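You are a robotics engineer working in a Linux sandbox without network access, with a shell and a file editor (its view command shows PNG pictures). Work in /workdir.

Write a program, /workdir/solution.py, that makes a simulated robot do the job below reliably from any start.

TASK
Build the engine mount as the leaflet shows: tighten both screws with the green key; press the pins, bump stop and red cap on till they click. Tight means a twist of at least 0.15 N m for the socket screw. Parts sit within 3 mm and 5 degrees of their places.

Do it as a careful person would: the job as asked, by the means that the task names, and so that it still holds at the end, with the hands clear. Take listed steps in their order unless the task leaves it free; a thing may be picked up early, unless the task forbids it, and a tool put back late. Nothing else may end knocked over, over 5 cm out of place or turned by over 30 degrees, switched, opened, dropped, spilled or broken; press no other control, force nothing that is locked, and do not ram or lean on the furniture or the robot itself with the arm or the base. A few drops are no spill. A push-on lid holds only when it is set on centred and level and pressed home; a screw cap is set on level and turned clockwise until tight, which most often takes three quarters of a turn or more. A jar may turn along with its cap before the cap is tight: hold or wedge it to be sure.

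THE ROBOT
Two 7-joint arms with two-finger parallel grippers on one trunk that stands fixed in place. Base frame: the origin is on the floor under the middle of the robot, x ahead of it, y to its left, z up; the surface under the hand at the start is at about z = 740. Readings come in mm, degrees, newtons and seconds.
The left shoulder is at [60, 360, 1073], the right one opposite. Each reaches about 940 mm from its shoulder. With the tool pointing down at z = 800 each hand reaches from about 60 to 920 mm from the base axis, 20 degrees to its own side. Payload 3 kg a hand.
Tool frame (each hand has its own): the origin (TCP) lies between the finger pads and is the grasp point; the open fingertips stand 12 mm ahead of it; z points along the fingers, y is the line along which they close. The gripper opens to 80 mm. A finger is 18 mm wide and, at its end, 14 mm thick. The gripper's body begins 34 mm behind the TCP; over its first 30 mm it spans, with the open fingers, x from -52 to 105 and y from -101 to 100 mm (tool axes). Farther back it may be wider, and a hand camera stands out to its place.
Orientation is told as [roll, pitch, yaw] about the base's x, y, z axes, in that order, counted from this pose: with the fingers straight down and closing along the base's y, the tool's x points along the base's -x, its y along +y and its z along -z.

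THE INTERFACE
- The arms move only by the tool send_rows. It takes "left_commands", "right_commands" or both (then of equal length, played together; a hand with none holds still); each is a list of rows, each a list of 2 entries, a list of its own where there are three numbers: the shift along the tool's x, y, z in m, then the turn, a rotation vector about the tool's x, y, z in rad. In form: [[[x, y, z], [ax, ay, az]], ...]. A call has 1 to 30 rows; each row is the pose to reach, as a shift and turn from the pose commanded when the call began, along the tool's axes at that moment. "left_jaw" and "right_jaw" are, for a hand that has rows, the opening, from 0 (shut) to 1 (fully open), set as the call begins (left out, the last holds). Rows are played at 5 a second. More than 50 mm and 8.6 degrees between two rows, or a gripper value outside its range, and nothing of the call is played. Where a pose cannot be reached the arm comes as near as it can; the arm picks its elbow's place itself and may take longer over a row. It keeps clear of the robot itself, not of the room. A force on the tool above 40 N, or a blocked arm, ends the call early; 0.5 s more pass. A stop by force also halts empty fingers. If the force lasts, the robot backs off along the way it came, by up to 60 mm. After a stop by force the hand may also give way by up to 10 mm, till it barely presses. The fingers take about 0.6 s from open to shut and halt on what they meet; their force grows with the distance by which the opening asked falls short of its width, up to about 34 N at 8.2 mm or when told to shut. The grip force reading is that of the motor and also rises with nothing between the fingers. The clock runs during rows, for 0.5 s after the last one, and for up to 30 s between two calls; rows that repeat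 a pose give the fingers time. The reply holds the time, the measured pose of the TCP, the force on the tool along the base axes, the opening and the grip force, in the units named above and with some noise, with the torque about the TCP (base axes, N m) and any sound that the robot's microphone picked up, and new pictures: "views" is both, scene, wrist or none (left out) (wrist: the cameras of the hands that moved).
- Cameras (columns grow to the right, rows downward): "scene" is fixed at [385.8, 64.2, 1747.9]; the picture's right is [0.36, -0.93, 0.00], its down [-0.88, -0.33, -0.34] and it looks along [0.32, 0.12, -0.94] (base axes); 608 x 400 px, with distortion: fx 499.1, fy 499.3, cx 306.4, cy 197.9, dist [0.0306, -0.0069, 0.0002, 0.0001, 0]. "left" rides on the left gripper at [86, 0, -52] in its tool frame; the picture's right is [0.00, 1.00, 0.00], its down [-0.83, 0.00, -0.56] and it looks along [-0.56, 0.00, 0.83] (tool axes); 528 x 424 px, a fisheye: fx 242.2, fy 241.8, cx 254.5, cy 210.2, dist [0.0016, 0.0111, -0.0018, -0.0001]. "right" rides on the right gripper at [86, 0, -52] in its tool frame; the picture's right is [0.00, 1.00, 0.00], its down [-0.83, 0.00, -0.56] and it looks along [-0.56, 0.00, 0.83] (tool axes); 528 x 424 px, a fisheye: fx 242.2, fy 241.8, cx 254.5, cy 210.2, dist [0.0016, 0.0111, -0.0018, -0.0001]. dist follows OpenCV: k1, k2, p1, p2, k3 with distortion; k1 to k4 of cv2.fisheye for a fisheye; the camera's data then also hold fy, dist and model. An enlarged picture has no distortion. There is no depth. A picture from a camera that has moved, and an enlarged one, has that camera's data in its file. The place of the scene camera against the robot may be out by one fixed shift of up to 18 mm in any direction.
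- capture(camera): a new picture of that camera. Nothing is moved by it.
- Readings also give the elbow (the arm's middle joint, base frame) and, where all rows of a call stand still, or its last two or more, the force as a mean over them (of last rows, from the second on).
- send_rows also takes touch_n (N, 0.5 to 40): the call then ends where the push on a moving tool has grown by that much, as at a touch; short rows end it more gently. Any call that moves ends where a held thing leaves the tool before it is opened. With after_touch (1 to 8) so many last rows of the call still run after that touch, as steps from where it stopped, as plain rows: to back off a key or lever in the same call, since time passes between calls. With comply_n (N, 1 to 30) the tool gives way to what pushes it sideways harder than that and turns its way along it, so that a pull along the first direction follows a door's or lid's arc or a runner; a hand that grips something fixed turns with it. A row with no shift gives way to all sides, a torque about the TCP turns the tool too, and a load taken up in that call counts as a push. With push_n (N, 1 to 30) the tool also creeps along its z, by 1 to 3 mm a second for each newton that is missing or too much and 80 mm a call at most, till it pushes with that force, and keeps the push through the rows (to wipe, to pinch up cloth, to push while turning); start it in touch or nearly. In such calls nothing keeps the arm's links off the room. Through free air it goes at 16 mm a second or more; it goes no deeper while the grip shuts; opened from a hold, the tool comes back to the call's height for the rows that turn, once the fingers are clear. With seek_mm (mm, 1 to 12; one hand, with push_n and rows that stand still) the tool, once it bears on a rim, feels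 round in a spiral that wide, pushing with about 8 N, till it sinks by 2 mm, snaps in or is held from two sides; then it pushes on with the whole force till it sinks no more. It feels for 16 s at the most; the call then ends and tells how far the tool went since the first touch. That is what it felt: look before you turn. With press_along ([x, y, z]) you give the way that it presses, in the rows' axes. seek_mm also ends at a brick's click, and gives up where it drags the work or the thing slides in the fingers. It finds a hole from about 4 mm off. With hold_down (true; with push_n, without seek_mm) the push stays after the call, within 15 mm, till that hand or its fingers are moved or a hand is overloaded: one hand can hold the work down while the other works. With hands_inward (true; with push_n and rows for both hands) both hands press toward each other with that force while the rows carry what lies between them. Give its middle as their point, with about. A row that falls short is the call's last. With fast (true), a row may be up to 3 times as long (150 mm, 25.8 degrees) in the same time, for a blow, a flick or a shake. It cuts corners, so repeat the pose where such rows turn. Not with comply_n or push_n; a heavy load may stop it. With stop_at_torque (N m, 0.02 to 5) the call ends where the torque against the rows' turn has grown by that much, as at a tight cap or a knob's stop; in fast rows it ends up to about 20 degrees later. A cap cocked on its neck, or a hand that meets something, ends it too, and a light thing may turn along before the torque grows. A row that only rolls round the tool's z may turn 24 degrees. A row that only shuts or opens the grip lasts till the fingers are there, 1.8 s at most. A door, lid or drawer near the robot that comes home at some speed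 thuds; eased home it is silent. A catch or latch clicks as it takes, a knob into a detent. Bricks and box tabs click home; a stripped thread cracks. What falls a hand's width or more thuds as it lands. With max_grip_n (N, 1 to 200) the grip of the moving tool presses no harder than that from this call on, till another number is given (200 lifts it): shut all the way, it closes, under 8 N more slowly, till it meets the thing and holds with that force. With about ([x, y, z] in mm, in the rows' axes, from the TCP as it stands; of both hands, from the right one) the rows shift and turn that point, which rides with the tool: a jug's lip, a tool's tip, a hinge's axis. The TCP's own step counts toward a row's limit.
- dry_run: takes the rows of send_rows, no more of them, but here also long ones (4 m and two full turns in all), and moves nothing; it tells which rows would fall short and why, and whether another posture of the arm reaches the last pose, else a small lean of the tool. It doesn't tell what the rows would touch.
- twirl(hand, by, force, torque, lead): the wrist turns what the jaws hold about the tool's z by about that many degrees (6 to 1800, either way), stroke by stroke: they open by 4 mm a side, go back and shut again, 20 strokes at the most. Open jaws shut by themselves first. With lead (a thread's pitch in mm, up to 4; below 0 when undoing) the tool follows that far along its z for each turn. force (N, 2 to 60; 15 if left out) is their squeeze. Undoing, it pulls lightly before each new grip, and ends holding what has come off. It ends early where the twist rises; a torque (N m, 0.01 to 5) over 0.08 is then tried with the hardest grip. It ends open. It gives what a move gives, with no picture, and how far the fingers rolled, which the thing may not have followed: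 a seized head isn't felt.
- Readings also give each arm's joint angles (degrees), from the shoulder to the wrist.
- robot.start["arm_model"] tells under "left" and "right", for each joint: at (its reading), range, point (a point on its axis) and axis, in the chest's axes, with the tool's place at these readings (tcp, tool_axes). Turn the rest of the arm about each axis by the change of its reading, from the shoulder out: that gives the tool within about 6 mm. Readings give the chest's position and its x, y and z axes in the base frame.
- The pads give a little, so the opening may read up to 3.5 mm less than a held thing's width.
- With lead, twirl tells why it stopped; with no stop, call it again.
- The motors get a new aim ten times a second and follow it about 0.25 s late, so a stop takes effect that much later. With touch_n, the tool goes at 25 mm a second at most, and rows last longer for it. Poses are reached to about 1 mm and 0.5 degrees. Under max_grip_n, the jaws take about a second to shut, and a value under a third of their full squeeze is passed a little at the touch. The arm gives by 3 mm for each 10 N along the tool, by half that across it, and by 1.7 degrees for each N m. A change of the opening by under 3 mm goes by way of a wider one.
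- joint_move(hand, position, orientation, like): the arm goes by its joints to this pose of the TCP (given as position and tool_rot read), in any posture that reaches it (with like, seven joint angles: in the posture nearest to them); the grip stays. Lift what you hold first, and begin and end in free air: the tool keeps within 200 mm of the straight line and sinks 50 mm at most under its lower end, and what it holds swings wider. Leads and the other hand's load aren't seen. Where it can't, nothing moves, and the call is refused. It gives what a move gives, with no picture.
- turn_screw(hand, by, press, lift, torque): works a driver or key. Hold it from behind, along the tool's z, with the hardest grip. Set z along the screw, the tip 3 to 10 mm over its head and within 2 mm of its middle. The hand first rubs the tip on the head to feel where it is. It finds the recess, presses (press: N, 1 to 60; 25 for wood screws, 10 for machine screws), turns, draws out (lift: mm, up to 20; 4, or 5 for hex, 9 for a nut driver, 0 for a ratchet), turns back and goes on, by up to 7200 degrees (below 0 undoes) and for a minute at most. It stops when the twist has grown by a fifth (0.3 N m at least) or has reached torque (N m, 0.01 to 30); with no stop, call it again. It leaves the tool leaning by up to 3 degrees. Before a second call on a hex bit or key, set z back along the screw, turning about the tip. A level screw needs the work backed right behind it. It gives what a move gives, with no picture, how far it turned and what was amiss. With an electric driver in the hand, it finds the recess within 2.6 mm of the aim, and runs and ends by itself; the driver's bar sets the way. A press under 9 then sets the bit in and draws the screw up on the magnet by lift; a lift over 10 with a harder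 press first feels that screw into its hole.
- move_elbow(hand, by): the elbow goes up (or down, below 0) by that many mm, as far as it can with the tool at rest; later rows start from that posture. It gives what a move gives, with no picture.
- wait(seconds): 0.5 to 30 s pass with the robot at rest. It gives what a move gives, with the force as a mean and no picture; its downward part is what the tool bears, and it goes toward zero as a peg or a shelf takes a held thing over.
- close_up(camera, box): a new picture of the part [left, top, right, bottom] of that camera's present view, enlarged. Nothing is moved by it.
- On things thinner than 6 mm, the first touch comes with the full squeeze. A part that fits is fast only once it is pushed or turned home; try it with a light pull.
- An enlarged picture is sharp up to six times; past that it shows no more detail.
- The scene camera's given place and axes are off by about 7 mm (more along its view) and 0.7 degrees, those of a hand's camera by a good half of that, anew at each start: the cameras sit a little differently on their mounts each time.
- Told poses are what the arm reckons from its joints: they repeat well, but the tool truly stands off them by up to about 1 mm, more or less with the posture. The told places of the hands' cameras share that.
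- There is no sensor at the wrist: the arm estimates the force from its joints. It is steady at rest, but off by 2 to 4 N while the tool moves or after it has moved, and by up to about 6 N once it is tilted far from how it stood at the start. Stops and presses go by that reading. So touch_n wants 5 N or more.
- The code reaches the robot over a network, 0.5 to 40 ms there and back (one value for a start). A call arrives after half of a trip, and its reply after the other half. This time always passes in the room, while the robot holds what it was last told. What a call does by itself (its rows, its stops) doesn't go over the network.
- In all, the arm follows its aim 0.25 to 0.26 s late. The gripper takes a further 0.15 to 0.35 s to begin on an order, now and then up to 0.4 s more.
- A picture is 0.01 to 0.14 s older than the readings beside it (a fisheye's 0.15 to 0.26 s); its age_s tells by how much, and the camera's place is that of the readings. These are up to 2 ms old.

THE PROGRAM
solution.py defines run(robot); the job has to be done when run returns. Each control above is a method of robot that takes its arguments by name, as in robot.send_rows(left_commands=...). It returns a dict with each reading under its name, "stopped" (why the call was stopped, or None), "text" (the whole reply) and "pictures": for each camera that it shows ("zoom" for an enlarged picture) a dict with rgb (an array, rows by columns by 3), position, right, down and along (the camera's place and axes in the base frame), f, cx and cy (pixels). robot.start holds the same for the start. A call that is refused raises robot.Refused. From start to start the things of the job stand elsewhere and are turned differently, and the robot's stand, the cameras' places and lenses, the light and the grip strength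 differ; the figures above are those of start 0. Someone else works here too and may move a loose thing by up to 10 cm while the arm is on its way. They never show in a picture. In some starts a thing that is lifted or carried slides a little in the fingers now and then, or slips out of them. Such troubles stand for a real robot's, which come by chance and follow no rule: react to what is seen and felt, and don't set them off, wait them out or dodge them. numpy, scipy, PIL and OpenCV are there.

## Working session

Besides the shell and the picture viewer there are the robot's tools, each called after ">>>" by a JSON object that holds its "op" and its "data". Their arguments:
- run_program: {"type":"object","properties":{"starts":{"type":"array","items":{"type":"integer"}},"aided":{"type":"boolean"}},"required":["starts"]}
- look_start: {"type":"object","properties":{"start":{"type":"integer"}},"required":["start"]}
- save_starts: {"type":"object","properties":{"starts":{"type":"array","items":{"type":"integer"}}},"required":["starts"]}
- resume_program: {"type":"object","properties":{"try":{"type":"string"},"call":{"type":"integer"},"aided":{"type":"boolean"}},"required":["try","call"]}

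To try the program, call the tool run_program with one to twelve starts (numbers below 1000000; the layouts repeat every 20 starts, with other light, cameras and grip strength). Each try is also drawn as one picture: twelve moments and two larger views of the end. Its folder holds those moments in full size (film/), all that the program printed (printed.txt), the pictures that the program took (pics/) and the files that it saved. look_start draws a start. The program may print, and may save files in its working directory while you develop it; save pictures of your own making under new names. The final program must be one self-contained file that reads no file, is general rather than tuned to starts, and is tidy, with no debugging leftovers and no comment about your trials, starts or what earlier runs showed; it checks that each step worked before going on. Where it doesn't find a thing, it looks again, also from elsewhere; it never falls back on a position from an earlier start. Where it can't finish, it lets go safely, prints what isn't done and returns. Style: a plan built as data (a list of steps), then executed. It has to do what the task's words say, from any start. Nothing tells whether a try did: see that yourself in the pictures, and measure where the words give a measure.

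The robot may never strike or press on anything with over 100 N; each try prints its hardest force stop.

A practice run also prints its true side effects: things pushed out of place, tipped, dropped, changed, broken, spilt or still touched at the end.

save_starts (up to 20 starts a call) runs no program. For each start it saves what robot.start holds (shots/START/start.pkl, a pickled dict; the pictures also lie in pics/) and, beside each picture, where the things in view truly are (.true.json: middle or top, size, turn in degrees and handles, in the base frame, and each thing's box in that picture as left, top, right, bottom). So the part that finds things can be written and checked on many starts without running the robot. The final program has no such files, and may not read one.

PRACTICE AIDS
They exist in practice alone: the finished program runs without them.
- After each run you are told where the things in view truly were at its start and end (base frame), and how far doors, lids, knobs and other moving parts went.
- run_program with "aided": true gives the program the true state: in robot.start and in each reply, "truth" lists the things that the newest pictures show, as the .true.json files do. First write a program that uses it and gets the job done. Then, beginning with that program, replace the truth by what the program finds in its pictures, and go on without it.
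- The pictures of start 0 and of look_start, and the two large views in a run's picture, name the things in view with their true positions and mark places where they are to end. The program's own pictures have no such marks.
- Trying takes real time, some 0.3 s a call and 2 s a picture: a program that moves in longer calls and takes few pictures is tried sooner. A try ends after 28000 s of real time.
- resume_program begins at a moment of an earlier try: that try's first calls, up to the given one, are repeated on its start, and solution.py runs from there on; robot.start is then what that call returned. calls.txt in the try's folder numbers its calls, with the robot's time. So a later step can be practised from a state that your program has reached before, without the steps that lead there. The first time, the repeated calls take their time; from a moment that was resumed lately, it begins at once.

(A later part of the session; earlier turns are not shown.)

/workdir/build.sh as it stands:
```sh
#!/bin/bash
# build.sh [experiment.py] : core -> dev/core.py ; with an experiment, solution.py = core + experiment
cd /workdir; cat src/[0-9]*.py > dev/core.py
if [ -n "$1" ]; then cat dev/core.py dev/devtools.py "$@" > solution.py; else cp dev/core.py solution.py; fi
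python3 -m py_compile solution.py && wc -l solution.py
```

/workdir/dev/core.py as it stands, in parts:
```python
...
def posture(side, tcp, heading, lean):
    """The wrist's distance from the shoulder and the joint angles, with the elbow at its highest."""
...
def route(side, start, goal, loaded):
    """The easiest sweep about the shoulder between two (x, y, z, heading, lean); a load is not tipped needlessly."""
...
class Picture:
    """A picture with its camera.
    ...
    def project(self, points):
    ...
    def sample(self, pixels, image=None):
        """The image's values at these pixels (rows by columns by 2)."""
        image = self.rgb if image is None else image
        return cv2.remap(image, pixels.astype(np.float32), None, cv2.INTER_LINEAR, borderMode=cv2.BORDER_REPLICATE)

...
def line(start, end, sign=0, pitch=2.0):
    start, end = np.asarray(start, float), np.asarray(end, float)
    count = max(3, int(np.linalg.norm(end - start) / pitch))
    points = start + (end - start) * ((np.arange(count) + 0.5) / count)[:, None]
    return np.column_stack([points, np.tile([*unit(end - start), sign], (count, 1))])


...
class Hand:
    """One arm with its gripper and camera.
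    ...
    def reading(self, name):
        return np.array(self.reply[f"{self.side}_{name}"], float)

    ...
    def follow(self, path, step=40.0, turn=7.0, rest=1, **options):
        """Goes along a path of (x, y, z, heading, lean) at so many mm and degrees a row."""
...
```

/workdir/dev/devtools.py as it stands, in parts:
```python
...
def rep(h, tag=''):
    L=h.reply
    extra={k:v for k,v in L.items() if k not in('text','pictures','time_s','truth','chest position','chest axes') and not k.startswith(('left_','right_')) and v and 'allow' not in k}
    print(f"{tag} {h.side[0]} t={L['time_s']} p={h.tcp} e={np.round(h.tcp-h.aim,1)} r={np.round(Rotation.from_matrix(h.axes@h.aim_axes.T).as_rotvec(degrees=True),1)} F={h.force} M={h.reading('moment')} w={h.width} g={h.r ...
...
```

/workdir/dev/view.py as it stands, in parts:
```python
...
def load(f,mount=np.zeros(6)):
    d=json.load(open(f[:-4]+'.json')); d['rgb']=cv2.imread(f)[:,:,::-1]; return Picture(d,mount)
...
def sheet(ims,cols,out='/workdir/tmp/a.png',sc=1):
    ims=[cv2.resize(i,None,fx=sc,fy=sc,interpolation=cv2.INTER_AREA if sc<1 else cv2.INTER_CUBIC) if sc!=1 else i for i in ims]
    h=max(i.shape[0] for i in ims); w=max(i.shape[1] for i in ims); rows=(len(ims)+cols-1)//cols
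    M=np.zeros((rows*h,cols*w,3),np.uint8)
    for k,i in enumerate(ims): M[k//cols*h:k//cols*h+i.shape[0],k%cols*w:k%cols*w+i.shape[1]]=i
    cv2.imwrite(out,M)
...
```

View /workdir/tmp/a.png

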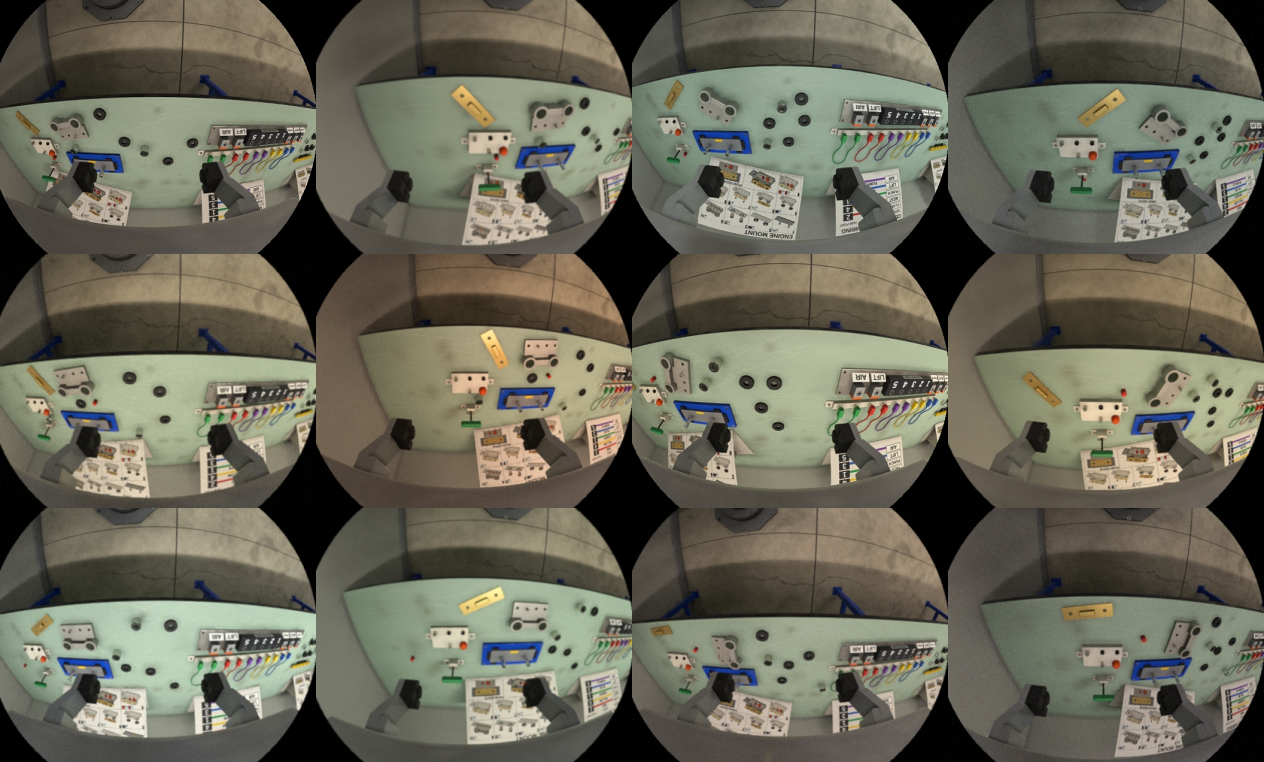

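View /workdir/runs/035_start3/film.png

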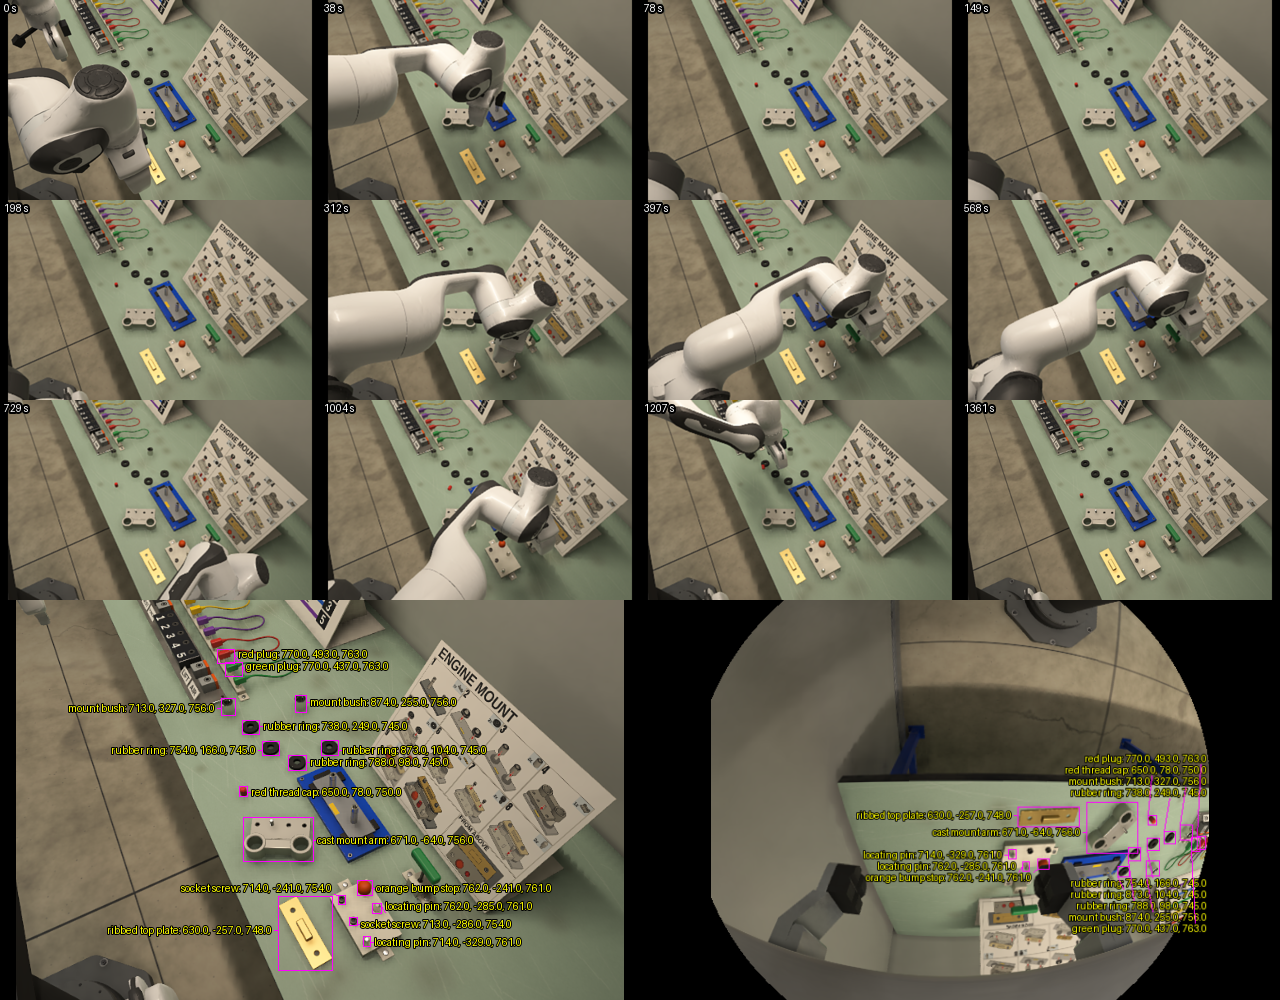

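```bash
cd /workdir/dev && cat > t36.py <<'E'
from view import *
ims=[]
for s in range(20):
    st=pickle.load(open(f'/workdir/shots/{s}/start.pkl','rb')); p=Picture(st['pictures']['right'])
    y=np.arange(-1200,-500,2.)
    a=np.stack(np.meshgrid(np.arange(0,200,4.),y,[0.],indexing='ij'),-1)[:,:,0]
    b=np.stack(np.meshgrid(np.arange(540,740,4.),y,[740.],indexing='ij'),-1)[:,:,0]
    im=np.clip(np.vstack([p.sample(p.project(a)),p.sample(p.project(b))])[:,:,::-1]*1.4,0,255).astype(np.uint8).copy()
    for k in range(0,350,50): cv2.line(im,(k,45),(k,55),(0,0,255),1); cv2.putText(im,str(-1200+2*k)[1:],(k+2,44),0,.33,(0,255,255),1)
    cv2.putText(im,str(s),(2,14),0,.5,(255,255,0),1); ims.append(im)
sheet(ims,3)
E
python3 t36.py
```

```text
(no output)
```

View /workdir/tmp/a.png

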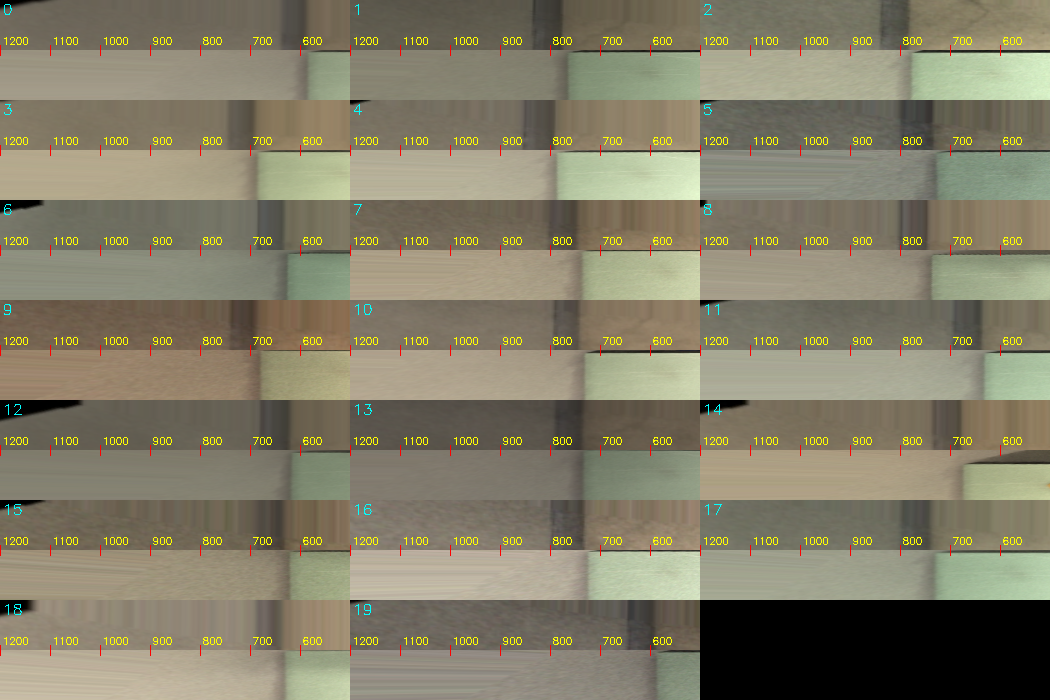

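```bash
cd /workdir
cat > dev/e24.py <<'E'
def run(robot):
    h=Hand(robot,'left')
    def show(tag):
        q=posture('left',h.aim,h.heading,h.lean)[1]
        print(tag,np.round(h.tcp-h.aim,1),'elbow',h.reading('elbow').round(),'q',h.reading('joint angles').round().astype(int),'model',q.round().astype(int),'t',h.reply['time_s'],h.reply['stopped'] or '')
    for goal in ([650,430,1050,180,0],[700,330,900,300,10],[650,430,1050,180,0],[620,300,900,-20,20],[650,430,1050,180,0],[760,330,900,315,50],[720,330,900,50,-40],[650,430,1050,180,0],[640,100,900,250,0],[850,100,900,-40,30]):
        h.follow(route('left',h.stance,goal,False)); show(str(goal))
        if abs(h.reading('joint angles')[2])>15:
            h.reply=robot.move_elbow(hand='left',by=200); show('    raised')
    print(h.reply['text'][-700:])
    h.follow([[1100,100,900,-40,30]]); show('far'); print([k for k in h.reply if 'reach' in k], h.reply['text'][-400:])
    h.reply=robot.send_rows(left_commands=[[[0,0,0],[0,0,0]]]*2); show('still')
E
./build.sh dev/e24.py
```

```text
2292 solution.py
```

>>> {"op": "run_program", "data": {"starts": [1]}}

```text
start 1: the program ran to its end; ended at 62 s after 18 calls; force stops 0; side effects: none; picture: runs/036_start1/film.png
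truly, at the start (base frame, mm): rubber ring middle [762.0, 39.0, 745.0], turned 105.0 degrees; rubber ring middle [743.0, 121.0, 745.0], turned 176.0 degrees; rubber ring middle [658.0, 0.0, 745.0], turned -46.0 degrees; rubber ring middle [587.0, 9.0, 745.0], turned -18.0 degrees; mount bush middle [746.0, -99.0, 756.0], turned 143.0 degrees; mount bush middle [906.0, -114.0, 756.0], turned -81.0 degrees; cast mount arm middle [659.0, -130.0, 756.0], turned -90.0 degrees; ribbed top plate middle [615.0, -341.0, 748.0], turned -79.0 degrees; socket screw middle [714.0, -341.0, 754.0], turned -90.0 degrees; socket screw middle [714.0, -385.0, 754.0], turned -90.0 degrees; locating pin middle [714.0, -429.0, 761.0], turned -90.0 degrees; locating pin middle [762.0, -385.0, 761.0], turned -90.0 degrees; orange bump stop middle [762.0, -341.0, 761.0], turned -90.0 degrees; red thread cap middle [751.0, -480.0, 750.0], turned -52.0 degrees; green plug middle [770.0, 283.0, 763.0], turned 90.0 degrees; green t-handle key middle [858.0, -380.0, 792.0], turned -90.0 degrees
truly, at the end (base frame, mm): rubber ring middle [762.0, 39.0, 745.0], turned 105.0 degrees; rubber ring middle [743.0, 121.0, 745.0], turned 176.0 degrees; rubber ring middle [658.0, 0.0, 745.0], turned -46.0 degrees; rubber ring middle [587.0, 9.0, 745.0], turned -18.0 degrees; mount bush middle [746.0, -99.0, 756.0], turned 143.0 degrees; mount bush middle [906.0, -114.0, 756.0], turned -81.0 degrees; cast mount arm middle [659.0, -130.0, 756.0], turned -90.0 degrees; ribbed top plate middle [615.0, -341.0, 748.0], turned -79.0 degrees; socket screw middle [714.0, -341.0, 754.0], turned -90.0 degrees; socket screw middle [714.0, -385.0, 754.0], turned -90.0 degrees; locating pin middle [714.0,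 -429.0, 761.0], turned -90.0 degrees; locating pin middle [762.0, -385.0, 761.0], turned -90.0 degrees; orange bump stop middle [762.0, -341.0, 761.0], turned -90.0 degrees; red thread cap middle [751.0, -480.0, 750.0], turned -52.0 degrees; green lead middle [871.0, 311.0, 752.0]; green plug middle [770.0, 283.0, 763.0], turned 90.0 degrees
  -7] t 26.1 
[760, 330, 900, 315, 50] [ 0.  -0.4  0.4] elbow [ 296.  357. 1298.] q [  2  32  -3 106  88  34  60] model [ -1  32   0 106  87  33  60] t 31.0 
[720, 330, 900, 50, -40] [ 0.3  0.2 -0.7] elbow [ 349.  440. 1203.] q [ -23   53   27   69    8   89 -133] model [  -6   50    0   68   27   92 -142] t 40.2 
    raised [ 0.2 -0.9 -0.2] elbow [ 351.  418. 1210.] q [ -16   51   16   69   16   90 -137] model [  -6   50    0   68   27   92 -142] t 41.3 
[650, 430, 1050, 180, 0] [ 0.  -0.9  0. ] elbow [ 190.  372. 1373.] q [ -2   9  -5 110   1  61  -8] model [ -7   9   0 110   0  61  -7] t 46.0 
[640, 100, 900, 250, 0] [-0.2 -0.7 -0.7] elbow [ 255.  266. 1318.] q [ 27  27  -3 108   1  45  93] model [ 24  27   0 108   0  45  94] t 48.9 
[850, 100, 900, -40, 30] [-0.3  0.2 -0.7] elbow [ 374.  376. 1161.] q [ -14   64   46   72  -42   33 -186] model [  18   52    0   73   24   28 -221] t 58.6 
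    raised [ 0.2 -0.8 -0.1] elbow [ 360.  317. 1195.] q [   3   54   20   74   -5   27 -205] model [  18   52    0   73   24   28 -221] t 60.1 
rot: [0.1, 29.9, 140.0]
left_contact_force: [0.5, 0.8, -1.5]
left_moment: [-0.3, 0.15, 0.21]
left_width: 80.0
left_finger_force: 0.1
left_joint angles: [2.8, 54.2, 20.2, 73.9, -4.7, 26.8, -205.4]
left_elbow: [360.0, 316.9, 1194.9]
left hand out of reach, approached as far as the arm can: row 1
right_position: [508.9, -317.0, 1094.1]
right_tool_rot: [0.0, 0.1, -0.1]
right_contact_force: [1.6, 0.2, -1.3]
right_moment: [0.02, 0.24, -0.05]
right_width: 80.0
right_finger_force: 0.0
right_joint angles: [0.8, -17.7, 4.3, 134.2, 1.5, 63.6, 4.4]
right_elbow: [42.1, -353.8, 1399.1]
chest position: [-0.2, -0.2, 1072.8]
chest axes: [[1.0, -0.0001, 0.0001], [0.0001, 1.0, 0.0001], [-0.0001, -0.0001, 1.0]]
far [-188.    -0.5   -0.9] elbow [ 376.  279. 1063.] q [  10   78   19   28   -6   48 -208] model [  12   77    0   27   18   50 -216] t 61.5 
['left hand out of reach, approached as far as the arm can'] _tool_rot: [0.0, 0.1, -0.1]
right_contact_force: [0.9, 0.7, -0.8]
right_moment: [-0.11, 0.13, 0.0]
right_width: 80.0
right_finger_force: 0.0
right_joint angles: [0.8, -17.7, 4.3, 134.2, 1.5, 63.5, 4.4]
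right_elbow: [42.1, -353.8, 1399.1]
left joints allow a turn about the tool's z of: [0.0, -330.0]
chest position: [-0.1, -0.0, 1072.8]
chest axes: [[1.0, 0.0, 0.0], [0.0, 1.0, 0.0], [0.0, 0.0, 1.0]]
still [-187.7   -0.4   -0.6] elbow [ 376.  279. 1063.] q [  10   78   19   28   -6   48 -208] model [  12   77    0   27   18   50 -216] t 62.4
```

```bash
cd /workdir && wc -l src/*.py && cat build.sh && ls bak dev
```

```text
   171 src/10_geometry.py
   287 src/20_pictures.py
   271 src/30_shapes.py
   214 src/40_hand.py
   169 src/45_plan.py
   125 src/50_survey.py
   137 src/55_fallen.py
   806 src/60_job.py
  2180 total
#!/bin/bash
# build.sh [experiment.py] : core -> dev/core.py ; with an experiment, solution.py = core + experiment
cd /workdir; cat src/[0-9]*.py > dev/core.py
if [ -n "$1" ]; then cat dev/core.py dev/devtools.py "$@" > solution.py; else cp dev/core.py solution.py; fi
python3 -m py_compile solution.py && wc -l solution.py
bak:
src_a
src_b
src_c
src_d
src_e
src_f

dev:
__pycache__
ba.py
core.py
devtools.py
e1.py
e10.py
e11.py
e12.py
e13.py
e14.py
e15.py
e16.py
e17.py
e2.py
e20.py
e21.py
e22.py
e23.py
e24.py
e3.py
e4.py
e5.py
e6.py
e7.py
e8.py
e9.py
ed.py
enh.py
full.py
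kin.py
lg.sh
lib.py
looks.py
m1.py
m2.py
m3.py
m4.py
m5.py
meas.py
off.py
t1.py
t10.py
t11.py
t12.py
t13.py
t14.py
t15.py
t16.py
t17.py
t18.py
t19.py
t2.py
t20.py
t21.py
t22.py
t23.py
t24.py
t25.py
t26.py
t27.py
t28.py
t29.py
t3.py
t30.py
t31.py
t32.py
t33.py
t34.py
t35.py
t36.py
t4.py
t5.py
t6.py
t7.py
t8.py
t9.py
view.py
```

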